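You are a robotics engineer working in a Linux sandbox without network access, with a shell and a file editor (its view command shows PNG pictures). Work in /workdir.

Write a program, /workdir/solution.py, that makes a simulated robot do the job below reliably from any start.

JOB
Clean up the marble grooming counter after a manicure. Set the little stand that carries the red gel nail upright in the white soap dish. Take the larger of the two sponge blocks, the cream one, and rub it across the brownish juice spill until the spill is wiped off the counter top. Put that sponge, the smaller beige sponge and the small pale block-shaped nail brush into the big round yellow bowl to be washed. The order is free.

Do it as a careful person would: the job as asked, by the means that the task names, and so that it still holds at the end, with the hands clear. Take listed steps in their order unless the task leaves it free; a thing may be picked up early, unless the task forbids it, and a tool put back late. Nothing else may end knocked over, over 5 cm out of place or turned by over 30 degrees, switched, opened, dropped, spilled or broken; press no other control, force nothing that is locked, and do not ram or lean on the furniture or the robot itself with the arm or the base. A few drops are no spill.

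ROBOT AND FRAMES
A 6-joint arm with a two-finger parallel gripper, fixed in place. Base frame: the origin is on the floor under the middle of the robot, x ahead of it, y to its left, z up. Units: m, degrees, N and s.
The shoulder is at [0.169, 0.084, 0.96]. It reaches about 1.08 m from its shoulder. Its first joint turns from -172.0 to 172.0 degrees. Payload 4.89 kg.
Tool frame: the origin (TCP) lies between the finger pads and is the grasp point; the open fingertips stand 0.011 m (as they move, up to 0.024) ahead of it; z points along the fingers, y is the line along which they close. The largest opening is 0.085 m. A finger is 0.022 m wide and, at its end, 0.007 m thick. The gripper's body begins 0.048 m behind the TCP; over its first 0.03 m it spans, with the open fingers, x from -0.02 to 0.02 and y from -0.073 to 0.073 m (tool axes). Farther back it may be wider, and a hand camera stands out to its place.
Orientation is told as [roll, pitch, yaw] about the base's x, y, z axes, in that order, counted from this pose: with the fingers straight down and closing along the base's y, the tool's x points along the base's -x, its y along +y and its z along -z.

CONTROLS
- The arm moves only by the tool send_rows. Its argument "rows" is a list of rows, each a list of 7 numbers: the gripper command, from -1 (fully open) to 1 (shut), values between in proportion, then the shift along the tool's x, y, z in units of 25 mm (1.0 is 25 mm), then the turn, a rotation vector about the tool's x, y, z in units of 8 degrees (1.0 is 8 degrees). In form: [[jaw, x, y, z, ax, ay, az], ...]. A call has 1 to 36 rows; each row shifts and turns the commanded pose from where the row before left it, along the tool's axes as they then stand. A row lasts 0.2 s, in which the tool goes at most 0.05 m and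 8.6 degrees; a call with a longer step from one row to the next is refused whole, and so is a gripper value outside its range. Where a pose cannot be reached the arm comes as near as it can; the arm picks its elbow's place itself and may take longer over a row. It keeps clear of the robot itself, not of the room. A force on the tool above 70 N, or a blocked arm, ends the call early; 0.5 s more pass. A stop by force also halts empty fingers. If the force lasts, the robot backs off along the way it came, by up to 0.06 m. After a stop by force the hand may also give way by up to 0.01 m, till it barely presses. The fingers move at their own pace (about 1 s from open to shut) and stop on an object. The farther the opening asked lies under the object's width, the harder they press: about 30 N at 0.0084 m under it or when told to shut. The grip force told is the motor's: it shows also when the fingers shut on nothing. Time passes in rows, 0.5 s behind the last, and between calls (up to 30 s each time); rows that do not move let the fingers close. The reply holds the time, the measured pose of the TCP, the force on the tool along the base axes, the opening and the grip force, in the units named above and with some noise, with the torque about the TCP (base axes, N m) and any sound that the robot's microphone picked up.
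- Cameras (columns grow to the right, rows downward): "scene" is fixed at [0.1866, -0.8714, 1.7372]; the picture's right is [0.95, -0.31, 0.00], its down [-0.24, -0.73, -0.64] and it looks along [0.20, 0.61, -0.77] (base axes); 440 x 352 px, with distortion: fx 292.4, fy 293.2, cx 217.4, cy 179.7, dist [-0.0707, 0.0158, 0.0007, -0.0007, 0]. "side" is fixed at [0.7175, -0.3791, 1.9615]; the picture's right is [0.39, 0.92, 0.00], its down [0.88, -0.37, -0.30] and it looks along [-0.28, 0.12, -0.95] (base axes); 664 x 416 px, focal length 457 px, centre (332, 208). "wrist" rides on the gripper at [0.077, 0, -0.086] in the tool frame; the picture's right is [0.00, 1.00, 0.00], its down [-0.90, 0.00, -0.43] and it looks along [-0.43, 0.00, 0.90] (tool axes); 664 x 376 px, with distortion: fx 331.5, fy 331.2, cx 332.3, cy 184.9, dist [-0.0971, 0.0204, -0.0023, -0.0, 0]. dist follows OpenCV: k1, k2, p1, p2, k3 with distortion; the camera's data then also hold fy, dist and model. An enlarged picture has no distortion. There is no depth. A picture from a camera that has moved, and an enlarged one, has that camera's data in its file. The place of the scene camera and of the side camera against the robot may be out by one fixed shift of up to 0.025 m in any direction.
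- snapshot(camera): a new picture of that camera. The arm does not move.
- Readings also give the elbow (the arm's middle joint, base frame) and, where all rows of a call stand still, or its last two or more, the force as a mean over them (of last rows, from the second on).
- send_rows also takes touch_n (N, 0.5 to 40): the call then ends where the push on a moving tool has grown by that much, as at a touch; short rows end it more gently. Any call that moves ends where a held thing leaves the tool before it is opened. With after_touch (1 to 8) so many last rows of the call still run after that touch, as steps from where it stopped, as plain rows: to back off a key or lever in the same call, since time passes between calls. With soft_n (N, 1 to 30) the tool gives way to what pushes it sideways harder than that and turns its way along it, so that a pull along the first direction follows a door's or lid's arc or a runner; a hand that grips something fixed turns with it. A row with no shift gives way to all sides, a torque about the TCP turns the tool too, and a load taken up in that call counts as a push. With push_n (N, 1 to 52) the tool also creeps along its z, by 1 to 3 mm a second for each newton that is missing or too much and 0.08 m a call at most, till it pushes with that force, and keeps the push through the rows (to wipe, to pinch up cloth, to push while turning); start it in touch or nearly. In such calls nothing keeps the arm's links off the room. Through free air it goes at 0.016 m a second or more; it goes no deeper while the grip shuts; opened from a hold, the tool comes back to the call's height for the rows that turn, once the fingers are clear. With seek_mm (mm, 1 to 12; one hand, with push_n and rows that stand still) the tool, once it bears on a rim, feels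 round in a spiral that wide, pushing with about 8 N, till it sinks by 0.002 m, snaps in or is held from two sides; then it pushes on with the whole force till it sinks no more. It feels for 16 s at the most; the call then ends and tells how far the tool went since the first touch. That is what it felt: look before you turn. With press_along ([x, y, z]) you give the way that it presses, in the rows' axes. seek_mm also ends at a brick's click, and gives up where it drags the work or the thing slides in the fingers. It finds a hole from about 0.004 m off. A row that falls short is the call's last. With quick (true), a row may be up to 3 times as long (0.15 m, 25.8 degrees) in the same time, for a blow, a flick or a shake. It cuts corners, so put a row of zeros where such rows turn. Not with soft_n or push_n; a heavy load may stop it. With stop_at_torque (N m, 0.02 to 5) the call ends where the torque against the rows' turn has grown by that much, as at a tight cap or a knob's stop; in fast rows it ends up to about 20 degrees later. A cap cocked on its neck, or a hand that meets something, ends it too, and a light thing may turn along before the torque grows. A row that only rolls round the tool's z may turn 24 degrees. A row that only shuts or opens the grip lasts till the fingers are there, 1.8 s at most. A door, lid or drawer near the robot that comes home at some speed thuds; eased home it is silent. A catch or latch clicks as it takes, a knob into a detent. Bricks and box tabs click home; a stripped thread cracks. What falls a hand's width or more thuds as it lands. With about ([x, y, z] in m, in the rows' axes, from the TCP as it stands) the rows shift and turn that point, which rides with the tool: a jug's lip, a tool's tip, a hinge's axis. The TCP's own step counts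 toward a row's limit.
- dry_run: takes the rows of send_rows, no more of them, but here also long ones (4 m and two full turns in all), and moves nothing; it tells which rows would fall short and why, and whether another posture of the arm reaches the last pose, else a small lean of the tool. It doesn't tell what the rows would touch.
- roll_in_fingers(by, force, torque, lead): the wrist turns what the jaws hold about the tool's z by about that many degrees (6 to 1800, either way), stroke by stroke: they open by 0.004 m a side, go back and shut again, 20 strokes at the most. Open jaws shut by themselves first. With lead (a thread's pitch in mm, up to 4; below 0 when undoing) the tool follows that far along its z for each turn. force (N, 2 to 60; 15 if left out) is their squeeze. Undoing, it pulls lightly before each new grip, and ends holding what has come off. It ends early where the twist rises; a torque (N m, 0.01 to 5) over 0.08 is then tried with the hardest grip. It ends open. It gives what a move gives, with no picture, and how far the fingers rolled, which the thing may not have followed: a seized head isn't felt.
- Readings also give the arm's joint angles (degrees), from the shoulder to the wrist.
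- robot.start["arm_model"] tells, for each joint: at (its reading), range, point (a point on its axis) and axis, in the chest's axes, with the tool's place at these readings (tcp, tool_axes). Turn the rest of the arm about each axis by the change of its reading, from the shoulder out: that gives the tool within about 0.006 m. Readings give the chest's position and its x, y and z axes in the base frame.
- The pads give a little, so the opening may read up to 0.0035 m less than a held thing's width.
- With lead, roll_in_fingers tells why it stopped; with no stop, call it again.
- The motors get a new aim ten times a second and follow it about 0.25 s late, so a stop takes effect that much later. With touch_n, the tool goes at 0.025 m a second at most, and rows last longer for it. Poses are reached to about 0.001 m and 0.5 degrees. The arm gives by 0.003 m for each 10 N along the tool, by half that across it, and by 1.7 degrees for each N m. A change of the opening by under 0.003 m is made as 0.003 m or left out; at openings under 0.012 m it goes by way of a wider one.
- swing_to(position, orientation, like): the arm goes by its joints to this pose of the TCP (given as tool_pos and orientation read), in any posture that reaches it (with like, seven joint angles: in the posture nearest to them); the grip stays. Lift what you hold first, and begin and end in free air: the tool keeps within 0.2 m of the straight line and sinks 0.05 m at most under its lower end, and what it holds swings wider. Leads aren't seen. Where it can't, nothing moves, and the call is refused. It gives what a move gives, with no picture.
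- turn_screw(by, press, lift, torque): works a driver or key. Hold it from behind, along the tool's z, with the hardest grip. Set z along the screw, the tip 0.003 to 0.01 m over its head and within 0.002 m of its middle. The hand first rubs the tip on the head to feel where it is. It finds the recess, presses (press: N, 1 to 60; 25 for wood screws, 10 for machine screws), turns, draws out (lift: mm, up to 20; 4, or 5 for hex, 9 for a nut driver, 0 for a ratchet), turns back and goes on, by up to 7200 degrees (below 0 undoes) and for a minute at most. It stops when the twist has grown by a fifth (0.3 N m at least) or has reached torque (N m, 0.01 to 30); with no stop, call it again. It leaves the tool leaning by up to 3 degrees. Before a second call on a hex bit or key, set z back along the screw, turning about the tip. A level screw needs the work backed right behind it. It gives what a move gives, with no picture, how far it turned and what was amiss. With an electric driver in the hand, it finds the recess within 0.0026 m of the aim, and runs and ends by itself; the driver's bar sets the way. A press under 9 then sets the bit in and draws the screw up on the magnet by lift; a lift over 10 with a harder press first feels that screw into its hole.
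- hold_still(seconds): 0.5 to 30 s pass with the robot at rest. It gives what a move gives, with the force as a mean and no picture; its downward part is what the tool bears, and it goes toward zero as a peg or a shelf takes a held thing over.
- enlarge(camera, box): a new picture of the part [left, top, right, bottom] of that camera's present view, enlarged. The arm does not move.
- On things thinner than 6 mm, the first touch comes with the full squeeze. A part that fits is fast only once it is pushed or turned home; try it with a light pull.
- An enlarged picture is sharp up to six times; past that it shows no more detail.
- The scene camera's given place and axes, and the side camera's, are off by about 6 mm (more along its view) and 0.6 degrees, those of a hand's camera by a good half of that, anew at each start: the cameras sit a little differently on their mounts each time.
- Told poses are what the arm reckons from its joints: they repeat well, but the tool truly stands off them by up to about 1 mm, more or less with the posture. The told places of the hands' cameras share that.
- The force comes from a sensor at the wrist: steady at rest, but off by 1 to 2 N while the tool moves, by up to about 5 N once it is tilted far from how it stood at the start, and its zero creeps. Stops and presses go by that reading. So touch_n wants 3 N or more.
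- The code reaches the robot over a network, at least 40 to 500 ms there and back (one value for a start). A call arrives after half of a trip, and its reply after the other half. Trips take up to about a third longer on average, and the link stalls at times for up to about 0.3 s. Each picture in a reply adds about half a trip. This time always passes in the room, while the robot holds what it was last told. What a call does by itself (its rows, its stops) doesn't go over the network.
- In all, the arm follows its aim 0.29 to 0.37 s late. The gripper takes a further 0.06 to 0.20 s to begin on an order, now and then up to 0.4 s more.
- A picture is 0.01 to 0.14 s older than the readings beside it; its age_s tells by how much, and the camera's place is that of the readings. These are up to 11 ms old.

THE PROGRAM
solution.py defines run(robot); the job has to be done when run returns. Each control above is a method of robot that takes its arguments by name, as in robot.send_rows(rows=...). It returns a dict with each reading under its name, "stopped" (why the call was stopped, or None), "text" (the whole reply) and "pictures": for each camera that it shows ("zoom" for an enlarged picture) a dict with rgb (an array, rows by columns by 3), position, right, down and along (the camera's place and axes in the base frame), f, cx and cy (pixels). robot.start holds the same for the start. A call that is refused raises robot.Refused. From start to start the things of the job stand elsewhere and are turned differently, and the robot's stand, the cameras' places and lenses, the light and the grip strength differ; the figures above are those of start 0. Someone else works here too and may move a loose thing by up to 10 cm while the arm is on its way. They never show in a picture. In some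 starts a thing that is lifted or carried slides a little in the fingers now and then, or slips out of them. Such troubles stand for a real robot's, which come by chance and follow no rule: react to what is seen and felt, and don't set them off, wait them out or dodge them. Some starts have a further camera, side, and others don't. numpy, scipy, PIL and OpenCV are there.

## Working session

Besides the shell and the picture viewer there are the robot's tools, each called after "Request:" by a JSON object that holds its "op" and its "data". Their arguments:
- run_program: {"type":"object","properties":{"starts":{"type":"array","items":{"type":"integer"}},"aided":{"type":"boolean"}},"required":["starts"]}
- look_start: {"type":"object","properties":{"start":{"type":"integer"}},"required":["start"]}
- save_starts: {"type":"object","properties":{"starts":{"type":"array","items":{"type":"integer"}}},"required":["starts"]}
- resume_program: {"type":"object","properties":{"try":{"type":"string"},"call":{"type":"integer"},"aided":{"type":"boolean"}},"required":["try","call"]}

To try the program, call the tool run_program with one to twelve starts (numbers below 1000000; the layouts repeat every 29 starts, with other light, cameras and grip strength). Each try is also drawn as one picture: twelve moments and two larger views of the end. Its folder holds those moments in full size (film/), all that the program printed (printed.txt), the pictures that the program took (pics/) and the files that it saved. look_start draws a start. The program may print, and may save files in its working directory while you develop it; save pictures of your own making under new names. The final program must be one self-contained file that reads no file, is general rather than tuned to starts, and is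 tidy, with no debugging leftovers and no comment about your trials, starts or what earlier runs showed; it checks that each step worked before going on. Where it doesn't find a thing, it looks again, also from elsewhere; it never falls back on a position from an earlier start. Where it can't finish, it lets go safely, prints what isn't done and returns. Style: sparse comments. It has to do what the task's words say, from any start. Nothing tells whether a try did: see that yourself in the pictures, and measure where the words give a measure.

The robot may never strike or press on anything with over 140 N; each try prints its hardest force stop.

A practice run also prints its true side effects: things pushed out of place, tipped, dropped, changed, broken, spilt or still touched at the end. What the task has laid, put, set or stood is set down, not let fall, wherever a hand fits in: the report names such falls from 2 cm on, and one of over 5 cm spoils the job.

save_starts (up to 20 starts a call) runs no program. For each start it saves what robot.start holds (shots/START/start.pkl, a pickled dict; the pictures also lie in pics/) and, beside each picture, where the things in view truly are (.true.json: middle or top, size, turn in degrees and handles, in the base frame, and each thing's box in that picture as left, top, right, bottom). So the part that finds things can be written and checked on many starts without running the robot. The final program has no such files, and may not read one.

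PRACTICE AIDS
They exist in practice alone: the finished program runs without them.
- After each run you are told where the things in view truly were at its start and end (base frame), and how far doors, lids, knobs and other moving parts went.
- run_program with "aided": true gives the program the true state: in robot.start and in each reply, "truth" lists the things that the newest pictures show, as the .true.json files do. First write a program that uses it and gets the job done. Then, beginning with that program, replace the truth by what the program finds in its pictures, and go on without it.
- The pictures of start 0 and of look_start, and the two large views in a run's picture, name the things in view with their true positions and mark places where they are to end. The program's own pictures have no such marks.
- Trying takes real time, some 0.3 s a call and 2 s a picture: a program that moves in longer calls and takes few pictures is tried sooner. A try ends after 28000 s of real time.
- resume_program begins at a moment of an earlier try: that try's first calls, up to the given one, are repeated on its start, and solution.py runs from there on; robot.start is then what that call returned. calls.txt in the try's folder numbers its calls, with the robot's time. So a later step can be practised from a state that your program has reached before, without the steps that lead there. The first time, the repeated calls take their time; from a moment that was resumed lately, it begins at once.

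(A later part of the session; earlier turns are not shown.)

Request:
{"op": "run_program", "data": {"starts": [27,56,85,143,22,51,20,24]}}

```text
start 27: the program ran to its end; ended at 853 s after 467 calls; force stops 0; side effects: none; picture: runs/026_start27/film.png
truly, at the start (base frame, m): gel nail stand middle [0.766, -0.136, 0.856], turned -85.0 degrees; soap dish top [0.304, -0.488, 0.845], turned -45.0 degrees; face sponge middle [0.601, -0.672, 0.855]; spinbowl top [0.82, -0.042, 0.844], turned -45.0 degrees; makeup sponge middle [0.566, -0.283, 0.854]; nail brush middle [0.662, -0.048, 0.846], turned 100.0 degrees
truly, at the end (base frame, m): gel nail stand middle [0.302, -0.49, 0.86], turned -90.0 degrees; soap dish top [0.304, -0.488, 0.845], turned -45.0 degrees; face sponge middle [0.496, -0.508, 0.855]; spinbowl top [0.82, -0.042, 0.844], turned -45.0 degrees; makeup sponge middle [0.83, -0.079, 0.858]; nail brush middle [0.785, -0.053, 0.85], turned 103.0 degrees; flosser hose middle [0.589, -0.576, 0.918]; flosser wand middle [0.612, -0.498, 1.056], turned -135.0 degrees; flosser dial middle [0.63, -0.474, 0.89], turned to 0.0 degrees (shut 0.0, open 180.0); water flosser middle [0.679, -0.523, 0.929], turned -135.0 degrees; soap dish middle [0.304, -0.488, 0.863], turned -45.0 degrees; hair dryer middle [0.325, -0.656, 0.882], turned 175.0 degrees; water flosser cord middle [0.705, -0.648, 0.869]; water flosser plug middle [0.713, -0.684, 0.97], turned -135.0 degrees; hair dryer switch middle [0.281, -0.69, 0.882], turned to -0.0 degrees (shut 0.0, open 50.0); demister switch middle [0.661, -0.703, 1.125], turned to -0.0 degrees (shut 0.0, open 50.0)
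truly, parts that move: flosser dial turns from 0 (shut) to 180 (open) degrees: 0 at the start, 0 to 0 on the way, 0 at the end; nail lamp button slides from 0 (shut) to 3 (open) mm: -0 at the start, -0 to -0 on the way, -0 at the end; hair dryer switch turns from 0 (shut) to 50 (open) degrees: -0 at the start, -0 to -0 on the way, -0 at the end; demister switch turns from 0 (shut) to 50 (open) degrees: -0 at the start, -0 to -0 on the way, -0 at the end; roller heater switch turns from 0 (shut) to 50 (open) degrees: -0 at the start, -0 to -0 on the way, -0 at the end; roller heater lid turns from 0 (shut) to 105 (open) degrees: -0 at the start, -0 to -0 on the way, -0 at the end; wax warmer lid turns from 0 (shut) to 105 (open) degrees: -0 at the start, -0 to -0 on the way, -0 at the end; wax warmer dial turns from 0 (shut) to 180 (open) degrees: 0 at the start, 0 to 0 on the way, 0 at the end
large sponge: it did not come to rest in its place
large sponge: it did not come to rest in its place
large sponge: it did not come to rest in its place
large sponge: it did not come to rest in its place
large sponge: it did not come to rest in its place
large sponge: it did not come to rest in its place
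large sponge: it did not come to rest in its place
large sponge: it did not come to rest in its place
large sponge: it did not come to rest in its place
large sponge: it did not come to rest in its place
large sponge: it did not come to rest in its place
large sponge: it did not come to rest in its place
large sponge: it did not come to rest in its place
large sponge: it did not come to rest in its place
large sponge: it did not come to rest in its place
large sponge: it did not come to rest in its place
large sponge: it did not come to rest in its place
large sponge: it did not come to rest in its place
large sponge: it did not come to rest in its place
large sponge: it did not come to rest in its place
Not done, or not seen to be: the large sponge is not in the bowl.

start 56: the program ran to its end; ended at 413 s after 194 calls; force stops 0; side effects: none; picture: runs/026_start56/film.png
truly, at the start (base frame, m): gel nail stand middle [0.766, -0.136, 0.856], turned -85.0 degrees; soap dish top [0.304, -0.488, 0.845], turned -45.0 degrees; face sponge middle [0.601, -0.672, 0.855]; spinbowl top [0.82, -0.042, 0.844], turned -45.0 degrees; makeup sponge middle [0.566, -0.283, 0.854]; nail brush middle [0.662, -0.048, 0.846], turned 100.0 degrees; gel nail stand middle [0.629, -0.177, 0.856], turned -123.0 degrees
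truly, at the end (base frame, m): gel nail stand middle [0.298, -0.493, 0.86], turned -33.0 degrees; soap dish top [0.304, -0.488, 0.845], turned -45.0 degrees; face sponge middle [0.803, -0.058, 0.859]; spinbowl top [0.82, -0.039, 0.844], turned -45.0 degrees; makeup sponge middle [0.815, 0.002, 0.858]; nail brush middle [0.856, -0.03, 0.85], turned 102.0 degrees; soap dish middle [0.304, -0.488, 0.863], turned -45.0 degrees; hair dryer middle [0.325, -0.656, 0.882], turned 175.0 degrees; hair dryer switch middle [0.281, -0.69, 0.882], turned to -0.0 degrees (shut 0.0, open 50.0); flosser hose middle [0.589, -0.576, 0.918]; flosser wand middle [0.612, -0.498, 1.056], turned -135.0 degrees; flosser dial middle [0.63, -0.474, 0.89], turned to 0.0 degrees (shut 0.0, open 180.0); hairbrush middle [0.114, -0.651, 0.86], turned -130.0 degrees; water flosser middle [0.679, -0.523, 0.929], turned -135.0 degrees; creams drawer middle [0.306, -0.64, 0.65], slid to 0.0 (shut 0.0, open 0.343); gel nail stand middle [0.629, -0.177, 0.856], turned -123.0 degrees
truly, parts that move: flosser dial turns from 0 (shut) to 180 (open) degrees: 0 at the start, 0 to 0 on the way, 0 at the end; demister switch turns from 0 (shut) to 50 (open) degrees: -0 at the start, -0 to -0 on the way, -0 at the end; nail lamp button slides from 0 (shut) to 3 (open) mm: -0 at the start, -0 to -0 on the way, -0 at the end; hair dryer switch turns from 0 (shut) to 50 (open) degrees: -0 at the start, -0 to -0 on the way, -0 at the end; third brown hair serum pump slides from 0 (shut) to 13 (open) mm: -0 at the start, -0 to -0 on the way, -0 at the end; roller heater switch turns from 0 (shut) to 50 (open) degrees: -0 at the start, -0 to -0 on the way, -0 at the end; roller heater lid turns from 0 (shut) to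 105 (open) degrees: -0 at the start, -0 to -0 on the way, -0 at the end; curlers drawer slides from 0 (shut) to 343 (open) mm: 0 at the start, 0 to 0 on the way, 0 at the end
All done.

start 85: the program ran to its end; ended at 412 s after 195 calls; force stops 0; side effects: none; picture: runs/026_start85/film.png
truly, at the start (base frame, m): gel nail stand middle [0.766, -0.136, 0.856], turned -85.0 degrees; soap dish top [0.304, -0.488, 0.845], turned -45.0 degrees; face sponge middle [0.601, -0.672, 0.855]; spinbowl top [0.82, -0.042, 0.844], turned -45.0 degrees; makeup sponge middle [0.566, -0.283, 0.854]; nail brush middle [0.662, -0.048, 0.846], turned 100.0 degrees
truly, at the end (base frame, m): gel nail stand middle [0.302, -0.489, 0.86], turned -33.0 degrees; soap dish top [0.304, -0.488, 0.845], turned -45.0 degrees; face sponge middle [0.805, -0.062, 0.859]; spinbowl top [0.82, -0.042, 0.844], turned -45.0 degrees; makeup sponge middle [0.813, 0.004, 0.858]; nail brush middle [0.857, -0.032, 0.85], turned 102.0 degrees; soap dish middle [0.304, -0.488, 0.863], turned -45.0 degrees; hair dryer middle [0.325, -0.656, 0.882], turned 175.0 degrees; flosser hose middle [0.589, -0.576, 0.918]; hairbrush middle [0.114, -0.651, 0.86], turned -130.0 degrees; flosser wand middle [0.612, -0.499, 1.056], turned -135.0 degrees; flosser dial middle [0.63, -0.474, 0.89], turned to 0.0 degrees (shut 0.0, open 180.0); water flosser middle [0.679, -0.523, 0.929], turned -135.0 degrees; hair dryer cord middle [0.315, -0.878, 0.855]; demister switch middle [0.661, -0.704, 1.125], turned to -0.0 degrees (shut 0.0, open 50.0); water flosser plug middle [0.713, -0.685, 0.97], turned -135.0 degrees
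truly, parts that move: flosser dial turns from 0 (shut) to 180 (open) degrees: 0 at the start, 0 to 0 on the way, 0 at the end; demister switch turns from 0 (shut) to 50 (open) degrees: -0 at the start, -0 to -0 on the way, -0 at the end; nail lamp button slides from 0 (shut) to 3 (open) mm: -0 at the start, -0 to -0 on the way, -0 at the end; hair dryer switch turns from 0 (shut) to 50 (open) degrees: -0 at the start, -0 to -0 on the way, -0 at the end; third brown hair serum pump slides from 0 (shut) to 13 (open) mm: -0 at the start, -0 to -0 on the way, -0 at the end; roller heater switch turns from 0 (shut) to 50 (open) degrees: -0 at the start, -0 to -0 on the way, -0 at the end; roller heater lid turns from 0 (shut) to 105 (open) degrees: -0 at the start, -0 to -0 on the way, -0 at the end; towel warmer dial turns from 0 (shut) to 180 (open) degrees: 0 at the start, 0 to 0 on the way, 0 at the end
All done.

start 143: the program ran to its end; ended at 867 s after 467 calls; force stops 0; side effects: none; picture: runs/026_start143/film.png
truly, at the start (base frame, m): gel nail stand middle [0.766, -0.136, 0.856], turned -85.0 degrees; soap dish top [0.304, -0.488, 0.845], turned -45.0 degrees; face sponge middle [0.601, -0.672, 0.855]; spinbowl top [0.82, -0.042, 0.844], turned -45.0 degrees; makeup sponge middle [0.566, -0.283, 0.854]; nail brush middle [0.662, -0.048, 0.846], turned 100.0 degrees
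truly, at the end (base frame, m): gel nail stand middle [0.301, -0.488, 0.86], turned -30.0 degrees; soap dish top [0.304, -0.488, 0.845], turned -45.0 degrees; face sponge middle [0.492, -0.507, 0.855]; spinbowl top [0.82, -0.042, 0.844], turned -45.0 degrees; makeup sponge middle [0.808, -0.001, 0.858]; nail brush middle [0.856, -0.032, 0.85], turned 104.0 degrees; flosser hose middle [0.589, -0.576, 0.918]; flosser wand middle [0.612, -0.498, 1.056], turned -135.0 degrees; flosser dial middle [0.63, -0.474, 0.89], turned to 0.0 degrees (shut 0.0, open 180.0); water flosser middle [0.679, -0.523, 0.929], turned -135.0 degrees; soap dish middle [0.304, -0.488, 0.863], turned -45.0 degrees; hair dryer middle [0.325, -0.656, 0.882], turned 175.0 degrees; water flosser cord middle [0.705, -0.648, 0.869]; water flosser plug middle [0.713, -0.684, 0.97], turned -135.0 degrees; demister switch middle [0.661, -0.703, 1.125], turned to -0.0 degrees (shut 0.0, open 50.0); gel nail stand middle [0.629, -0.177, 0.856], turned -123.0 degrees
truly, parts that move: demister switch turns from 0 (shut) to 50 (open) degrees: -0 at the start, -0 to -0 on the way, -0 at the end; flosser dial turns from 0 (shut) to 180 (open) degrees: 0 at the start, 0 to 0 on the way, 0 at the end; third brown hair serum pump slides from 0 (shut) to 13 (open) mm: -0 at the start, -0 to -0 on the way, -0 at the end; hair dryer switch turns from 0 (shut) to 50 (open) degrees: -0 at the start, -0 to -0 on the way, -0 at the end; nail lamp button slides from 0 (shut) to 3 (open) mm: -0 at the start, -0 to -0 on the way, -0 at the end; roller heater switch turns from 0 (shut) to 50 (open) degrees: -0 at the start, -0 to -0 on the way, -0 at the end; roller heater lid turns from 0 (shut) to 105 (open) degrees: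 -0 at the start, -0 to -0 on the way, -0 at the end; wax warmer dial turns from 0 (shut) to 180 (open) degrees: 0 at the start, 0 to 0 on the way, 0 at the end
large sponge: it did not come to rest in its place
large sponge: it did not come to rest in its place
large sponge: it did not come to rest in its place
large sponge: it did not come to rest in its place
large sponge: it did not come to rest in its place
large sponge: it did not come to rest in its place
large sponge: it did not come to rest in its place
large sponge: it did not come to rest in its place
large sponge: it did not come to rest in its place
large sponge: it did not come to rest in its place
large sponge: it did not come to rest in its place
large sponge: it did not come to rest in its place
large sponge: it did not come to rest in its place
large sponge: it did not come to rest in its place
large sponge: it did not come to rest in its place
large sponge: it did not come to rest in its place
large sponge: it did not come to rest in its place
large sponge: it did not come to rest in its place
large sponge: it did not come to rest in its place
large sponge: it did not come to rest in its place
Not done, or not seen to be: the large sponge is not in the bowl.

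start 22: the program ran to its end; ended at 376 s after 194 calls; force stops 0; side effects: none; picture: runs/026_start22/film.png
truly, at the start (base frame, m): gel nail stand middle [0.851, -0.16, 0.856], turned -115.0 degrees; soap dish top [0.269, -0.523, 0.845], turned -45.0 degrees; face sponge middle [0.566, -0.707, 0.855]; spinbowl top [0.782, -0.073, 0.844], turned -44.0 degrees; makeup sponge middle [0.53, -0.318, 0.854]; nail brush middle [0.448, -0.303, 0.846], turned -115.0 degrees
truly, at the end (base frame, m): gel nail stand middle [0.27, -0.525, 0.86], turned -147.0 degrees; soap dish top [0.269, -0.523, 0.845], turned -45.0 degrees; face sponge middle [0.794, -0.048, 0.859]; spinbowl top [0.782, -0.073, 0.844], turned -44.0 degrees; makeup sponge middle [0.744, -0.096, 0.858]; nail brush middle [0.785, -0.111, 0.85], turned -125.0 degrees; soap dish middle [0.269, -0.523, 0.863], turned -45.0 degrees; hair dryer switch middle [0.245, -0.726, 0.882], turned to -0.0 degrees (shut 0.0, open 50.0); hair dryer middle [0.29, -0.691, 0.882], turned 175.0 degrees; hairbrush middle [0.079, -0.686, 0.86], turned -130.0 degrees; flosser hose middle [0.554, -0.611, 0.918]; creams drawer middle [0.271, -0.676, 0.65], slid to 0.0 (shut 0.0, open 0.343); flosser wand middle [0.577, -0.534, 1.056], turned -135.0 degrees; flosser dial middle [0.595, -0.509, 0.89], turned to 0.0 degrees (shut 0.0, open 180.0); hair dryer cord middle [0.28, -0.913, 0.855]; water flosser middle [0.644, -0.558, 0.929], turned -135.0 degrees
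truly, parts that move: flosser dial turns from 0 (shut) to 180 (open) degrees: 0 at the start, 0 to 0 on the way, 0 at the end; demister switch turns from 0 (shut) to 50 (open) degrees: -0 at the start, -0 to -0 on the way, -0 at the end; nail lamp button slides from 0 (shut) to 3 (open) mm: -0 at the start, -0 to -0 on the way, -0 at the end; hair dryer switch turns from 0 (shut) to 50 (open) degrees: -0 at the start, -0 to -0 on the way, -0 at the end; roller heater switch turns from 0 (shut) to 50 (open) degrees: -0 at the start, -0 to -0 on the way, -0 at the end; roller heater lid turns from 0 (shut) to 105 (open) degrees: -0 at the start, -0 to -0 on the way, -0 at the end; towel warmer dial turns from 0 (shut) to 180 (open) degrees: 0 at the start, 0 to 0 on the way, 0 at the end; wax warmer dial turns from 0 (shut) to 180 (open) degrees: 0 at the start, 0 to 0 on the way, 0 at the end
All done.

start 51: the program ran to its end; ended at 475 s after 241 calls; force stops 0; side effects: none; picture: runs/026_start51/film.png
truly, at the start (base frame, m): gel nail stand middle [0.851, -0.16, 0.856], turned -115.0 degrees; soap dish top [0.269, -0.523, 0.845], turned -45.0 degrees; face sponge middle [0.566, -0.707, 0.855]; spinbowl top [0.782, -0.073, 0.844], turned -44.0 degrees; makeup sponge middle [0.53, -0.318, 0.854]; nail brush middle [0.448, -0.303, 0.846], turned -115.0 degrees; soap dish middle [0.269, -0.523, 0.863], turned -45.0 degrees; flosser wand middle [0.577, -0.534, 1.056], turned -135.0 degrees; hair dryer switch middle [0.245, -0.726, 0.882], turned to -0.0 degrees (shut 0.0, open 50.0); hair dryer middle [0.29, -0.691, 0.882], turned 175.0 degrees; flosser hose middle [0.554, -0.611, 0.918]; hair serum dispenser middle [0.485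, -0.838, 1.349], turned -149.0 degrees
truly, at the end (base frame, m): gel nail stand middle [0.268, -0.525, 0.86], turned 168.0 degrees; soap dish top [0.269, -0.523, 0.845], turned -45.0 degrees; face sponge middle [0.771, -0.096, 0.859]; spinbowl top [0.782, -0.073, 0.844], turned -44.0 degrees; makeup sponge middle [0.779, -0.028, 0.858]; nail brush middle [0.815, -0.056, 0.85], turned -114.0 degrees; soap dish middle [0.269, -0.523, 0.863], turned -45.0 degrees; hair dryer middle [0.29, -0.691, 0.882], turned 175.0 degrees; hair dryer switch middle [0.245, -0.726, 0.882], turned to -0.0 degrees (shut 0.0, open 50.0); flosser hose middle [0.554, -0.611, 0.918]; hairbrush middle [0.079, -0.686, 0.86], turned -130.0 degrees; flosser wand middle [0.577, -0.534, 1.056], turned -135.0 degrees; flosser dial middle [0.595, -0.509, 0.89], turned to 0.0 degrees (shut 0.0, open 180.0); water flosser middle [0.644, -0.558, 0.929], turned -135.0 degrees; hair dryer cord middle [0.28, -0.913, 0.855]; demister switch middle [0.626, -0.739, 1.125], turned to -0.0 degrees (shut 0.0, open 50.0)
truly, parts that move: hair dryer switch turns from 0 (shut) to 50 (open) degrees: -0 at the start, -0 to -0 on the way, -0 at the end; flosser dial turns from 0 (shut) to 180 (open) degrees: 0 at the start, 0 to 0 on the way, 0 at the end; demister switch turns from 0 (shut) to 50 (open) degrees: -0 at the start, -0 to -0 on the way, -0 at the end; nail lamp button slides from 0 (shut) to 3 (open) mm: -0 at the start, -0 to -0 on the way, -0 at the end; third brown hair serum pump slides from 0 (shut) to 13 (open) mm: -0 at the start, -0 to -0 on the way, -0 at the end; roller heater switch turns from 0 (shut) to 50 (open) degrees: -0 at the start, -0 to -0 on the way, -0 at the end; towel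 warmer dial turns from 0 (shut) to 180 (open) degrees: 0 at the start, 0 to 0 on the way, 0 at the end; roller heater lid turns from 0 (shut) to 105 (open) degrees: -0 at the start, -0 to -0 on the way, -0 at the end
brush: the grip missed
All done.

start 20: the program ran to its end; ended at 378 s after 194 calls; force stops 0; side effects: none; picture: runs/026_start20/film.png
truly, at the start (base frame, m): gel nail stand middle [0.518, -0.198, 0.856], turned 174.0 degrees; soap dish top [0.234, -0.559, 0.845], turned -45.0 degrees; face sponge middle [0.531, -0.742, 0.855]; spinbowl top [0.75, -0.113, 0.844], turned -45.0 degrees; makeup sponge middle [0.495, -0.353, 0.854]; nail brush middle [0.46, -0.43, 0.846], turned -74.0 degrees; soap dish middle [0.234, -0.559, 0.863], turned -45.0 degrees; hair dryer switch middle [0.21, -0.761, 0.882], turned to -0.0 degrees (shut 0.0, open 50.0); hair dryer middle [0.254, -0.727, 0.882], turned 175.0 degrees
truly, at the end (base frame, m): gel nail stand middle [0.231, -0.559, 0.86], turned 180.0 degrees; soap dish top [0.234, -0.559, 0.845], turned -45.0 degrees; face sponge middle [0.774, -0.113, 0.859]; spinbowl top [0.749, -0.115, 0.844], turned -45.0 degrees; makeup sponge middle [0.706, -0.091, 0.864]; nail brush middle [0.732, -0.154, 0.85], turned -85.0 degrees; soap dish middle [0.234, -0.559, 0.863], turned -45.0 degrees; hair dryer switch middle [0.21, -0.761, 0.882], turned to -0.0 degrees (shut 0.0, open 50.0); hair dryer middle [0.254, -0.727, 0.882], turned 175.0 degrees; hairbrush middle [0.044, -0.722, 0.86], turned -130.0 degrees; flosser hose middle [0.519, -0.646, 0.918]; flosser wand middle [0.541, -0.569, 1.056], turned -135.0 degrees; flosser dial middle [0.559, -0.545, 0.89], turned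 to 0.0 degrees (shut 0.0, open 180.0); creams drawer middle [0.235, -0.711, 0.65], slid to 0.0 (shut 0.0, open 0.343); hair dryer cord middle [0.245, -0.948, 0.855]; water flosser middle [0.608, -0.594, 0.929], turned -135.0 degrees
truly, parts that move: hair dryer switch turns from 0 (shut) to 50 (open) degrees: -0 at the start, -0 to -0 on the way, -0 at the end; flosser dial turns from 0 (shut) to 180 (open) degrees: 0 at the start, 0 to 0 on the way, 0 at the end; nail lamp button slides from 0 (shut) to 3 (open) mm: -0 at the start, -0 to -0 on the way, -0 at the end; demister switch turns from 0 (shut) to 50 (open) degrees: -0 at the start, -0 to -0 on the way, -0 at the end; roller heater switch turns from 0 (shut) to 50 (open) degrees: -0 at the start, -0 to -0 on the way, -0 at the end; roller heater lid turns from 0 (shut) to 105 (open) degrees: -0 at the start, -0 to -0 on the way, -0 at the end; wax warmer dial turns from 0 (shut) to 180 (open) degrees: 0 at the start, 0 to 0 on the way, 0 at the end; wax warmer lid turns from 0 (shut) to 105 (open) degrees: -0 at the start, -0 to -0 on the way, -0 at the end
All done.

start 24: the program ran to its end; ended at 366 s after 197 calls; force stops 0; side effects: none; picture: runs/026_start24/film.png
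truly, at the start (base frame, m): gel nail stand middle [0.811, -0.173, 0.856], turned 24.0 degrees; soap dish top [0.198, -0.523, 0.845], turned -45.0 degrees; face sponge middle [0.495, -0.707, 0.855]; spinbowl top [0.714, -0.077, 0.844], turned -45.0 degrees; makeup sponge middle [0.46, -0.318, 0.854]; nail brush middle [0.47, -0.411, 0.846], turned 28.0 degrees; flosser wand middle [0.506, -0.534, 1.056], turned -135.0 degrees; nail lamp button middle [0.679, -0.367, 0.932], slid to -0.0 (shut 0.0, open 0.003); flosser dial middle [0.524, -0.509, 0.89], turned to 0.0 degrees (shut 0.0, open 180.0); gel nail stand middle [0.523, -0.212, 0.856], turned -123.0 degrees; water flosser middle [0.573, -0.558, 0.929], turned -135.0 degrees; flosser hose middle [0.483, -0.611, 0.918]
truly, at the end (base frame, m): gel nail stand middle [0.196, -0.522, 0.86], turned -15.0 degrees; soap dish top [0.198, -0.523, 0.845], turned -45.0 degrees; face sponge middle [0.7, -0.054, 0.859]; spinbowl top [0.714, -0.077, 0.844], turned -45.0 degrees; makeup sponge middle [0.716, -0.122, 0.858]; nail brush middle [0.752, -0.079, 0.85], turned 36.0 degrees; soap dish middle [0.198, -0.523, 0.863], turned -45.0 degrees; hair dryer middle [0.219, -0.691, 0.882], turned 175.0 degrees; hair dryer switch middle [0.175, -0.726, 0.882], turned to -0.0 degrees (shut 0.0, open 50.0); flosser hose middle [0.483, -0.611, 0.918]; flosser wand middle [0.506, -0.534, 1.056], turned -135.0 degrees; flosser dial middle [0.524, -0.509, 0.89], turned to 0.0 degrees (shut 0.0, open 180.0); hairbrush middle [0.008, -0.686, 0.86], turned -130.0 degrees; water flosser middle [0.573, -0.558, 0.929], turned -135.0 degrees; demister switch middle [0.555, -0.739, 1.125], turned to -0.0 degrees (shut 0.0, open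 50.0); water flosser plug middle [0.607, -0.72, 0.97], turned -135.0 degrees
truly, parts that move: nail lamp button slides from 0 (shut) to 3 (open) mm: -0 at the start, -0 to -0 on the way, -0 at the end; flosser dial turns from 0 (shut) to 180 (open) degrees: 0 at the start, 0 to 0 on the way, 0 at the end; demister switch turns from 0 (shut) to 50 (open) degrees: -0 at the start, -0 to -0 on the way, -0 at the end; third brown hair serum pump slides from 0 (shut) to 13 (open) mm: -0 at the start, -0 to -0 on the way, -0 at the end; hair dryer switch turns from 0 (shut) to 50 (open) degrees: -0 at the start, -0 to -0 on the way, -0 at the end; roller heater switch turns from 0 (shut) to 50 (open) degrees: -0 at the start, -0 to -0 on the way, -0 at the end; roller heater lid turns from 0 (shut) to 105 (open) degrees: -0 at the start, -0 to -0 on the way, -0 at the end; towel warmer dial turns from 0 (shut) to 180 (open) degrees: 0 at the start, 0 to 0 on the way, 0 at the end
All done.
```

```bash
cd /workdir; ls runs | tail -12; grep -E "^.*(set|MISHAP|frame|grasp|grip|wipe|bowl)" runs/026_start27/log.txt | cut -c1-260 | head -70
```

```text
020_start27
020_start28
021_start22
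021_start27
026_start143
026_start20
026_start22
026_start24
026_start27
026_start51
026_start56
026_start85
   30 frame 45 [ 0.3394 -0.3394  0.8405] [-0.0025  0.0007  0.0031  0.0023  0.0037 -0.0045] 11
   30   see 9 bowl 0 0.93 [ 0.549 -0.131  0.   ] 0
   53 frame 45 [ 0.3394 -0.3394  0.8406] [-0.003   0.0003  0.0031  0.0014  0.0044 -0.0045] 15
   53   see 13 bowl 0 0.93 [ 0.549 -0.13   0.   ] 0
   91 grasp brush [  0.4335  -0.022    0.0221 -35.       0.       0.    ] w 0.05 0.072 room 0.01405 0.3
  105 grip 0.0499 29
  112   see 17 bowl 0 0.85 [ 0.547 -0.128  0.   ] 0
  112 moved? bowl [-0.0015  0.0015  0.    ] 0
  121 set brush bowl True [  0.5194  -0.113    0.026  -30.       0.       0.    ] [-0.0003 -0.0012  0.001  -0.2    -0.2     0.1   ] [-0.4, 0.2, 0.6]
  136 grasp small sponge [   0.1992   -0.1198    0.0328 -160.        0.        0.    ] w 0.02583 0.063 room 0.03 0
  151 grip 0.0249 4.6
  158   see 23 bowl 0 0.79 [ 0.548 -0.132  0.   ] 0
  158 moved? bowl [-0.001 -0.002  0.   ] 0
  168 set small sponge bowl True [   0.5307   -0.1623    0.038  -130.        0.        0.    ] [ 0.0001 -0.0008 -0.0003  0.     -0.2     0.1   ] [-0.8, 0.0, 3.0]
  186 grasp stand [   0.4342   -0.1597    0.0446 -171.       25.        0.    ] w 0.0132 0.04425 room 0.01215 1.244
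  186 grasp stand [   0.4342   -0.1597    0.0446 -171.       25.        0.    ] w 0.0132 0.04425 room 0.01215 1.244
  200 grip 0.0232 28.6
  215 set stand dish True [  -0.1435   -0.0809    0.05   -177.       25.3       0.    ] [-0.0006  0.0006 -0.0011 -0.2    -0.1     0.    ] [0.6, -0.2, 0.7]
  246 grasp large sponge [-0.0502 -0.4201  0.0317 -5.      0.      0.    ] w 0.03843 0.083 room 0.01392 0.005394
  261 grip 0.038 6.2
  272 wipe True [ 0.0031 -0.1672  0.0341 -5.3    -0.1     0.    ] [-0.0002  0.0001  0.002   0.2    -0.2     0.1   ] 9
  302   see 39 bowl 0 0.73 [ 0.549 -0.13   0.   ] 0
  302 moved? bowl [0. 0. 0.] 0
  313 set large sponge bowl False [  0.5695  -0.1253   0.0807 -40.      -0.1      4.2149] [ 0.0009  0.0009 -0.0365  0.1     0.1     0.0851] [0.1, -0.3, -0.2]
  319   see 40 bowl 0 0.74 [ 0.549 -0.132  0.   ] 0
  322   see 41 bowl 0 0.84 [ 0.549 -0.131  0.   ] 0
  322 MISHAP large sponge it did not come to rest in its place [  0.4722  -0.1848   0.2934 -40.3    -14.8     20.    ] 0.038 5.2
  325   see 42 bowl 0 0.73 [ 0.549 -0.131  0.   ] 0
  325 moved? bowl [-0.0005  0.0005  0.    ] 0
  336 set large sponge bowl False [  0.57    -0.1268   0.0807 -40.      -0.1      4.2149] [ 0.0007  0.0007 -0.0351  0.1    -0.3    -0.1149] [-0.8, 0.4, -0.1]
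  342   see 43 bowl 0 0.75 [ 0.549 -0.132  0.   ] 0
  346   see 44 bowl 0 0.84 [ 0.549 -0.13   0.   ] 0
  346 MISHAP large sponge it did not come to rest in its place [  0.4727  -0.185    0.2922 -40.2    -14.9     20.1   ] 0.038 5.3
  349   see 45 bowl 0 0.72 [ 0.548 -0.129  0.   ] 0
  349 moved? bowl [-0.001  0.001  0.   ] 0
  360 set large sponge bowl False [  0.57    -0.1258   0.0807 -40.      -0.1      4.2149] [-0.0006  0.0001 -0.033  -0.2     0.2    -0.1149] [-0.6, -0.5, -0.6]
  367   see 46 bowl 0 0.75 [ 0.549 -0.132  0.   ] 0
  370   see 47 bowl 0 0.84 [ 0.549 -0.131  0.   ] 0
  370 MISHAP large sponge it did not come to rest in its place [  0.473   -0.1848   0.2933 -40.2    -15.3     20.1   ] 0.038 4.6
  373   see 48 bowl 0 0.73 [ 0.549 -0.13   0.   ] 0
  373 moved? bowl [0.     0.0005 0.    ] 0
  384 set large sponge bowl False [  0.57    -0.1263   0.0807 -40.      -0.1      4.2149] [ 0.0002  0.0009 -0.0359  0.2    -0.1    -0.1149] [0.1, -0.6, 0.3]
  390   see 49 bowl 0 0.75 [ 0.549 -0.132  0.   ] 0
  393   see 50 bowl 0 0.84 [ 0.548 -0.129  0.   ] 0
  393 MISHAP large sponge it did not come to rest in its place [  0.4728  -0.1849   0.2924 -40.4    -14.7     20.2   ] 0.038 5.1
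  396   see 51 bowl 0 0.73 [ 0.548 -0.129  0.   ] 0
  396 moved? bowl [0. 0. 0.] 0
  407 set large sponge bowl False [  0.569   -0.1248   0.0807 -40.      -0.1      4.2149] [ 0.0009 -0.     -0.0351  0.2     0.2     0.1851] [-1.0, -0.1, 0.4]
  413   see 52 bowl 0 0.75 [ 0.549 -0.131  0.   ] 0
  416   see 53 bowl 0 0.84 [ 0.549 -0.13   0.   ] 0
  416 MISHAP large sponge it did not come to rest in its place [  0.4721  -0.1844   0.2931 -39.9    -15.1     19.9   ] 0.038 5.2
  419   see 54 bowl 0 0.73 [ 0.549 -0.13   0.   ] 0
  419 moved? bowl [0. 0. 0.] 0
  430 set large sponge bowl False [  0.5695  -0.1253   0.0807 -40.      -0.1      4.2149] [ 0.001   0.0008 -0.0357  0.1    -0.2    -0.0149] [-0.5, -1.1, -0.5]
  436   see 55 bowl 0 0.75 [ 0.549 -0.131  0.   ] 0
  439   see 56 bowl 0 0.84 [ 0.549 -0.13   0.   ] 0
  439 MISHAP large sponge it did not come to rest in its place [  0.473   -0.1843   0.2932 -40.     -14.7     20.    ] 0.038 5.2
  442   see 57 bowl 0 0.73 [ 0.548 -0.129  0.   ] 0
  442 moved? bowl [-0.001  0.001  0.   ] 0
  453 set large sponge bowl False [  0.57    -0.1258   0.0807 -40.      -0.1      4.2149] [ 0.0008  0.0006 -0.0346 -0.      0.1    -0.1149] [-0.5, -0.7, -0.3]
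  460   see 58 bowl 0 0.75 [ 0.549 -0.132  0.   ] 0
  463   see 59 bowl 0 0.84 [ 0.548 -0.13   0.   ] 0
  463 MISHAP large sponge it did not come to rest in its place [  0.4734  -0.185    0.2924 -40.3    -15.1     20.2   ] 0.038 5.2
  466   see 60 bowl 0 0.73 [ 0.549 -0.13   0.   ] 0
  466 moved? bowl [0.001 0.    0.   ] 0
  477 set large sponge bowl False [  0.569   -0.1253   0.0807 -40.      -0.1      4.2149] [ 0.0005  0.0007 -0.0352 -0.2     0.1     0.1851] [-0.9, -1.3, 0.0]
  484   see 61 bowl 0 0.75 [ 0.549 -0.132  0.   ] 0
  487   see 62 bowl 0 0.84 [ 0.549 -0.13   0.   ] 0
  487 MISHAP large sponge it did not come to rest in its place [  0.4722  -0.185    0.2931 -39.9    -15.1     20.    ] 0.038 4.8
  490   see 63 bowl 0 0.73 [ 0.549 -0.13   0.   ] 0
```

View /workdir/runs/026_start27/film.png

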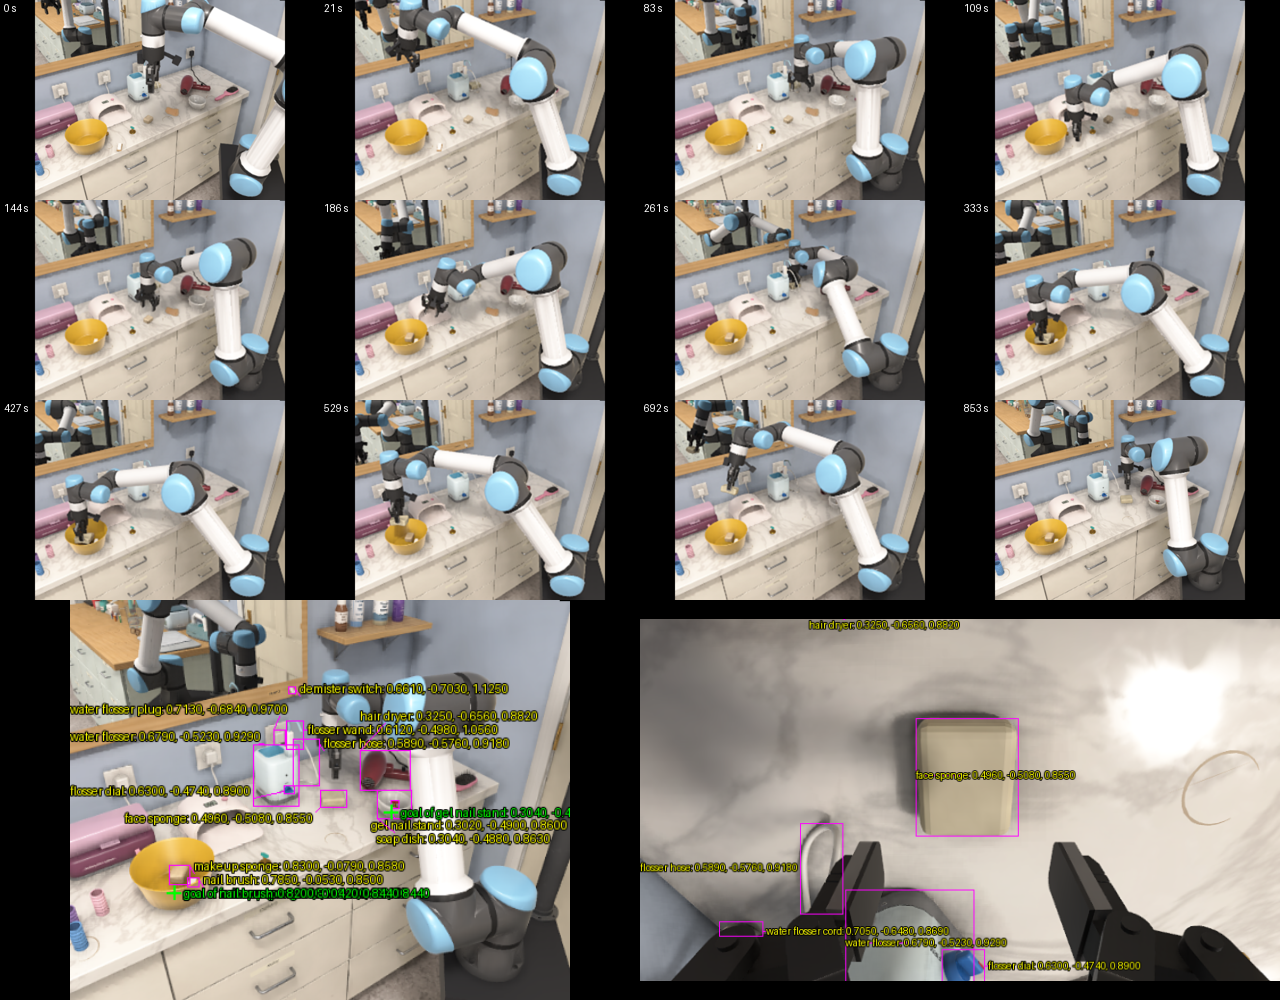

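```bash
cd /workdir && grep -nE "see .*(sponge|brush)" runs/026_start27/log.txt | cut -c1-160 | head -40; echo; grep -nE "see .*(sponge|brush)|set " runs/026_start143/log.txt | cut -c1-200 | head -40; cat dev/kept.py; cat dev/devhead.py
```

```text
28:   53   see 13 large sponge 0 0.87 [-0.05  -0.419  0.   ] -6
29:   53   see 13 small sponge 0 0.87 [ 0.2  -0.12  0.  ] 20
31:   53   see 13 brush 0 0.80 [ 0.433 -0.022  0.   ] 55
34:   87   see 14 brush 0 0.88 [ 0.434 -0.022  0.   ] 55
36:   91   see 15 brush 0 0.85 [ 0.434 -0.022  0.   ] 55
39:   95   see 16 brush 0 0.90 [ 0.434 -0.023  0.   ] 55
51:  126   see 18 brush p 0.91 [ 0.519 -0.114  0.004] 61
53:  129   see 19 brush p 0.89 [ 0.519 -0.114  0.004] 61
55:  132   see 20 small sponge 0 0.94 [ 0.199 -0.12   0.   ] 20
57:  136   see 21 small sponge 0 0.93 [ 0.199 -0.12   0.   ] 20
60:  144   see 22 small sponge 0 0.95 [ 0.199 -0.12   0.   ] 21
71:  173   see 24 small sponge p 0.88 [ 0.534 -0.157  0.017] 50
73:  177   see 25 small sponge p 0.59 [ 0.533 -0.159  0.017] 47
100:  240   see 34 large sponge 0 0.95 [-0.05 -0.42  0.  ] -5
102:  246   see 35 large sponge 0 0.94 [-0.05 -0.42  0.  ] -5
105:  253   see 36 large sponge 0 0.94 [-0.049 -0.419  0.   ] -4
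257:  570   see 73 large sponge 0 0.96 [-0.009 -0.233  0.   ] 150
259:  576   see 74 large sponge 0 0.96 [-0.009 -0.233  0.   ] 150
262:  582   see 75 large sponge 0 0.96 [-0.009 -0.234  0.   ] 150

28:   53   see 13 large sponge 0 0.88 [-0.05  -0.422  0.   ] -5
29:   53   see 13 small sponge 0 0.88 [ 0.2   -0.123  0.   ] 20
31:   53   see 13 brush 0 0.79 [ 0.434 -0.025  0.   ] 56
34:   86   see 14 brush 0 0.87 [ 0.434 -0.025  0.   ] 55
36:   90   see 15 brush 0 0.88 [ 0.434 -0.025  0.   ] 55
39:   95   see 16 brush 0 0.90 [ 0.435 -0.026  0.   ] 56
49:  123 set brush bowl True [  0.58    -0.1506   0.0256 -30.       0.1      0.    ] [ 0.0006  0.0004  0.0011  0.4    -0.2     0.    ] [0.8, 0.0, 0.2]
51:  128   see 18 brush p 0.88 [ 0.581 -0.15   0.004] 61
53:  133   see 19 brush p 0.88 [ 0.581 -0.15   0.004] 61
55:  137   see 20 small sponge 0 0.95 [ 0.2   -0.123  0.   ] 20
57:  140   see 21 small sponge 0 0.94 [ 0.2   -0.123  0.   ] 20
60:  146   see 22 small sponge 0 0.96 [ 0.199 -0.123  0.   ] 20
69:  170 set small sponge bowl True [   0.5686   -0.1016    0.0378 -130.        0.2       0.    ] [ 0.001  -0.0007 -0.0019  0.2     0.2    -0.2   ] [-0.5, 0.2, 2.0]
71:  176   see 24 small sponge p 0.89 [ 0.573 -0.096  0.017] 51
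73:  179   see 25 small sponge p 0.77 [ 0.568 -0.102  0.017] 50
90:  219 set stand dish True [  -0.1394   -0.0842    0.0497 -165.       20.1       0.    ] [ 0.      0.0006 -0.0012 -0.     -0.2     0.2   ] [0.1, -0.7, -0.1]
100:  243   see 34 large sponge 0 0.95 [-0.049 -0.422  0.   ] -5
102:  248   see 35 large sponge 0 0.94 [-0.049 -0.423  0.   ] -5
105:  260   see 36 large sponge 0 0.94 [-0.049 -0.422  0.   ] -4
130:  323 set large sponge bowl False [  0.5278  -0.1333   0.0791 -40.       0.1     -1.4989] [ 0.0001 -0.0006 -0.0329  0.2     0.1    -0.1011] [-0.9, -0.5, 0.1]
142:  347 set large sponge bowl False [  0.5278  -0.1333   0.0791 -40.       0.1     -1.4989] [-0.0006  0.001  -0.0352  0.2     0.1     0.1989] [-0.5, -0.6, 0.3]
154:  370 set large sponge bowl False [  0.5278  -0.1328   0.0791 -40.       0.1     -1.4989] [ 0.0004  0.0007 -0.0347 -0.1     0.      0.0989] [-0.6, -0.4, 0.7]
166:  394 set large sponge bowl False [  0.5278  -0.1328   0.0791 -40.       0.1     -1.4989] [ 0.0002  0.0013 -0.0344 -0.1     0.      0.0989] [-0.5, -0.7, 0.4]
178:  419 set large sponge bowl False [  0.5278  -0.1333   0.0791 -40.       0.1     -1.4989] [-0.0006  0.0018 -0.0332  0.1     0.1     0.0989] [-0.7, -0.1, 0.2]
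190:  443 set large sponge bowl False [  0.5268  -0.1323   0.0791 -40.       0.1     -1.4989] [ 0.0007 -0.0002 -0.0355  0.1    -0.2     0.0989] [-0.7, 0.0, 0.2]
202:  466 set large sponge bowl False [  0.5278  -0.1328   0.0791 -40.       0.1     -1.4989] [-0.0011  0.0012 -0.0356  0.2    -0.      0.2989] [-0.3, -0.2, 0.3]
214:  490 set large sponge bowl False [  0.5278  -0.1333   0.0791 -40.       0.1     -1.4989] [ 0.0006  0.001  -0.0349  0.2    -0.1     0.0989] [-0.5, 0.1, -0.1]
226:  514 set large sponge bowl False [  0.5278  -0.1338   0.0791 -40.       0.1     -1.4989] [-0.0002  0.0002 -0.0333 -0.2    -0.1    -0.0011] [-0.5, -0.2, -0.1]
238:  537 set large sponge bowl False [  0.5278  -0.1333   0.0791 -40.       0.1     -1.4989] [ 0.      0.001  -0.0346 -0.2    -0.1    -0.1011] [-1.0, -0.1, 0.3]
257:  582   see 73 large sponge 0 0.97 [-0.01  -0.231  0.   ] 150
259:  588   see 74 large sponge 0 0.96 [-0.01  -0.231  0.   ] 150
262:  597   see 75 large sponge 0 0.96 [-0.011 -0.23   0.   ] 150
270:  626 set large sponge bowl False [   0.528    -0.1335    0.0792 -220.        0.2       1.4989] [-0.0001  0.0019 -0.0357  0.1     0.2     0.2011] [-0.5, -0.1, 0.9]
282:  652 set large sponge bowl False [   0.5275   -0.132     0.0792 -220.        0.2       1.4989] [ 0.0005 -0.0002 -0.0344  0.2     0.1     0.0011] [-1.2, 0.2, -0.2]
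294:  679 set large sponge bowl False [  0.5287  -0.1313   0.0792 -40.       0.2     -1.4989] [ 0.0008  0.0016 -0.0345  0.1    -0.1     0.0989] [-0.6, -0.1, 0.7]
306:  702 set large sponge bowl False [  0.5287  -0.1318   0.0792 -40.       0.2     -1.4989] [ 0.0002  0.0007 -0.0357  0.1     0.2     0.0989] [-0.2, -0.1, 0.4]
318:  725 set large sponge bowl False [  0.5287  -0.1323   0.0792 -40.       0.2     -1.4989] [ 0.0001  0.0003 -0.0351  0.2     0.     -0.0011] [-0.6, -0.1, 0.2]
330:  749 set large sponge bowl False [  0.5287  -0.1328   0.0792 -40.       0.2     -1.4989] [-0.0013  0.0012 -0.0345  0.1     0.1    -0.1011] [-0.9, -0.1, -0.2]
342:  772 set large sponge bowl False [  0.5287  -0.1318   0.0792 -40.       0.2     -1.4989] [ 0.0003  0.0018 -0.0326 -0.2     0.1     0.1989] [-0.3, -0.1, -0.1]
354:  796 set large sponge bowl False [  0.5287  -0.1323   0.0792 -40.       0.2     -1.4989] [ 0.0002  0.0023 -0.0349  0.2     0.2     0.1989] [-0.8, -0.1, 0.1]
exec(open('dev/load.py').read())
def kept(run):
    K=pickle.load(open(f'runs/{run}/kept.pkl','rb')); F=Frame(); F.__dict__.update(K[-1]['frame'])
    V=[]
    for k in K:
        G=Frame(); G.__dict__.update(k['frame'])
        h=carried(k['pose'],k['hand']); h[:,:3]=F.point(G.origin+h[:,:3]@G.axes.T)
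        V.append(View(k['picture'],F,h))
    return K,F,V
def show(V,idx,cols=3,scale=.7,out='dev/m1.png'):
    mont([(V[i].rgb[...,::-1]*(0.6+0.4*V[i].valid[...,None])).astype(np.uint8) for i in idx],out,cols,scale,list(idx))
if __name__=='__main__' and len(sys.argv)>2 and sys.argv[0].endswith('kept.py'):
    K,F,V=kept(sys.argv[1]); show(V,[int(a) for a in sys.argv[2:]])
class FakeArm:
    def __init__(s,W): s.world=W; s.frame=W.frame; s.load=None
def offline(run,n=9):
    K,F,V=kept(run); W=World(F); E=Eyes(None,FakeArm(W)); E.surveyed=V[:n]
    for name in (*FIXTURES,'dish','large sponge','small sponge','stand','brush'):
        t=E.recognise(name,V[:n],E.low,E.high,SHAPES.get(name,[])[:1])
        if t.score>LIKELY: W.put(name,t)
    del W.bodies['unsurveyed']; W.bodies['clutter']=find_clutter(V[:n],W,E.low,E.high)
    return K,F,V,W,E
import pickle, time, copy
np.set_printoptions(precision=4, suppress=True, linewidth=160)
ROBOT, KEPT, LOG = [], [], open('log.txt', 'w')
def log(*a):
    t = ROBOT[0].arm.state['t'] if ROBOT else 0
    print('%5.0f' % t, *[('%.4g' % x) if isinstance(x, float) else x for x in a], file=LOG, flush=True)
def logged(name, f):
    sh = SHAPES.get(name, [])
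    log('  see', len(KEPT) - 1, name, sh.index(f.shape) if f.shape in sh else 'p', '%.2f' % f.score, f.place.round(3), int(f.yaw))
    return f
def keep(picture, arm, frame):
    KEPT.append(dict(picture=picture, pose=arm.pose, hand=arm.hand, state={k: v for k, v in arm.state.items() if k != 'pictures'},
                     frame=dict(frame.__dict__), things={k: (f.place, f.yaw) for k, f in arm.world.things.items()}))
    log('pic', len(KEPT) - 1, arm.pose.round(2))
```

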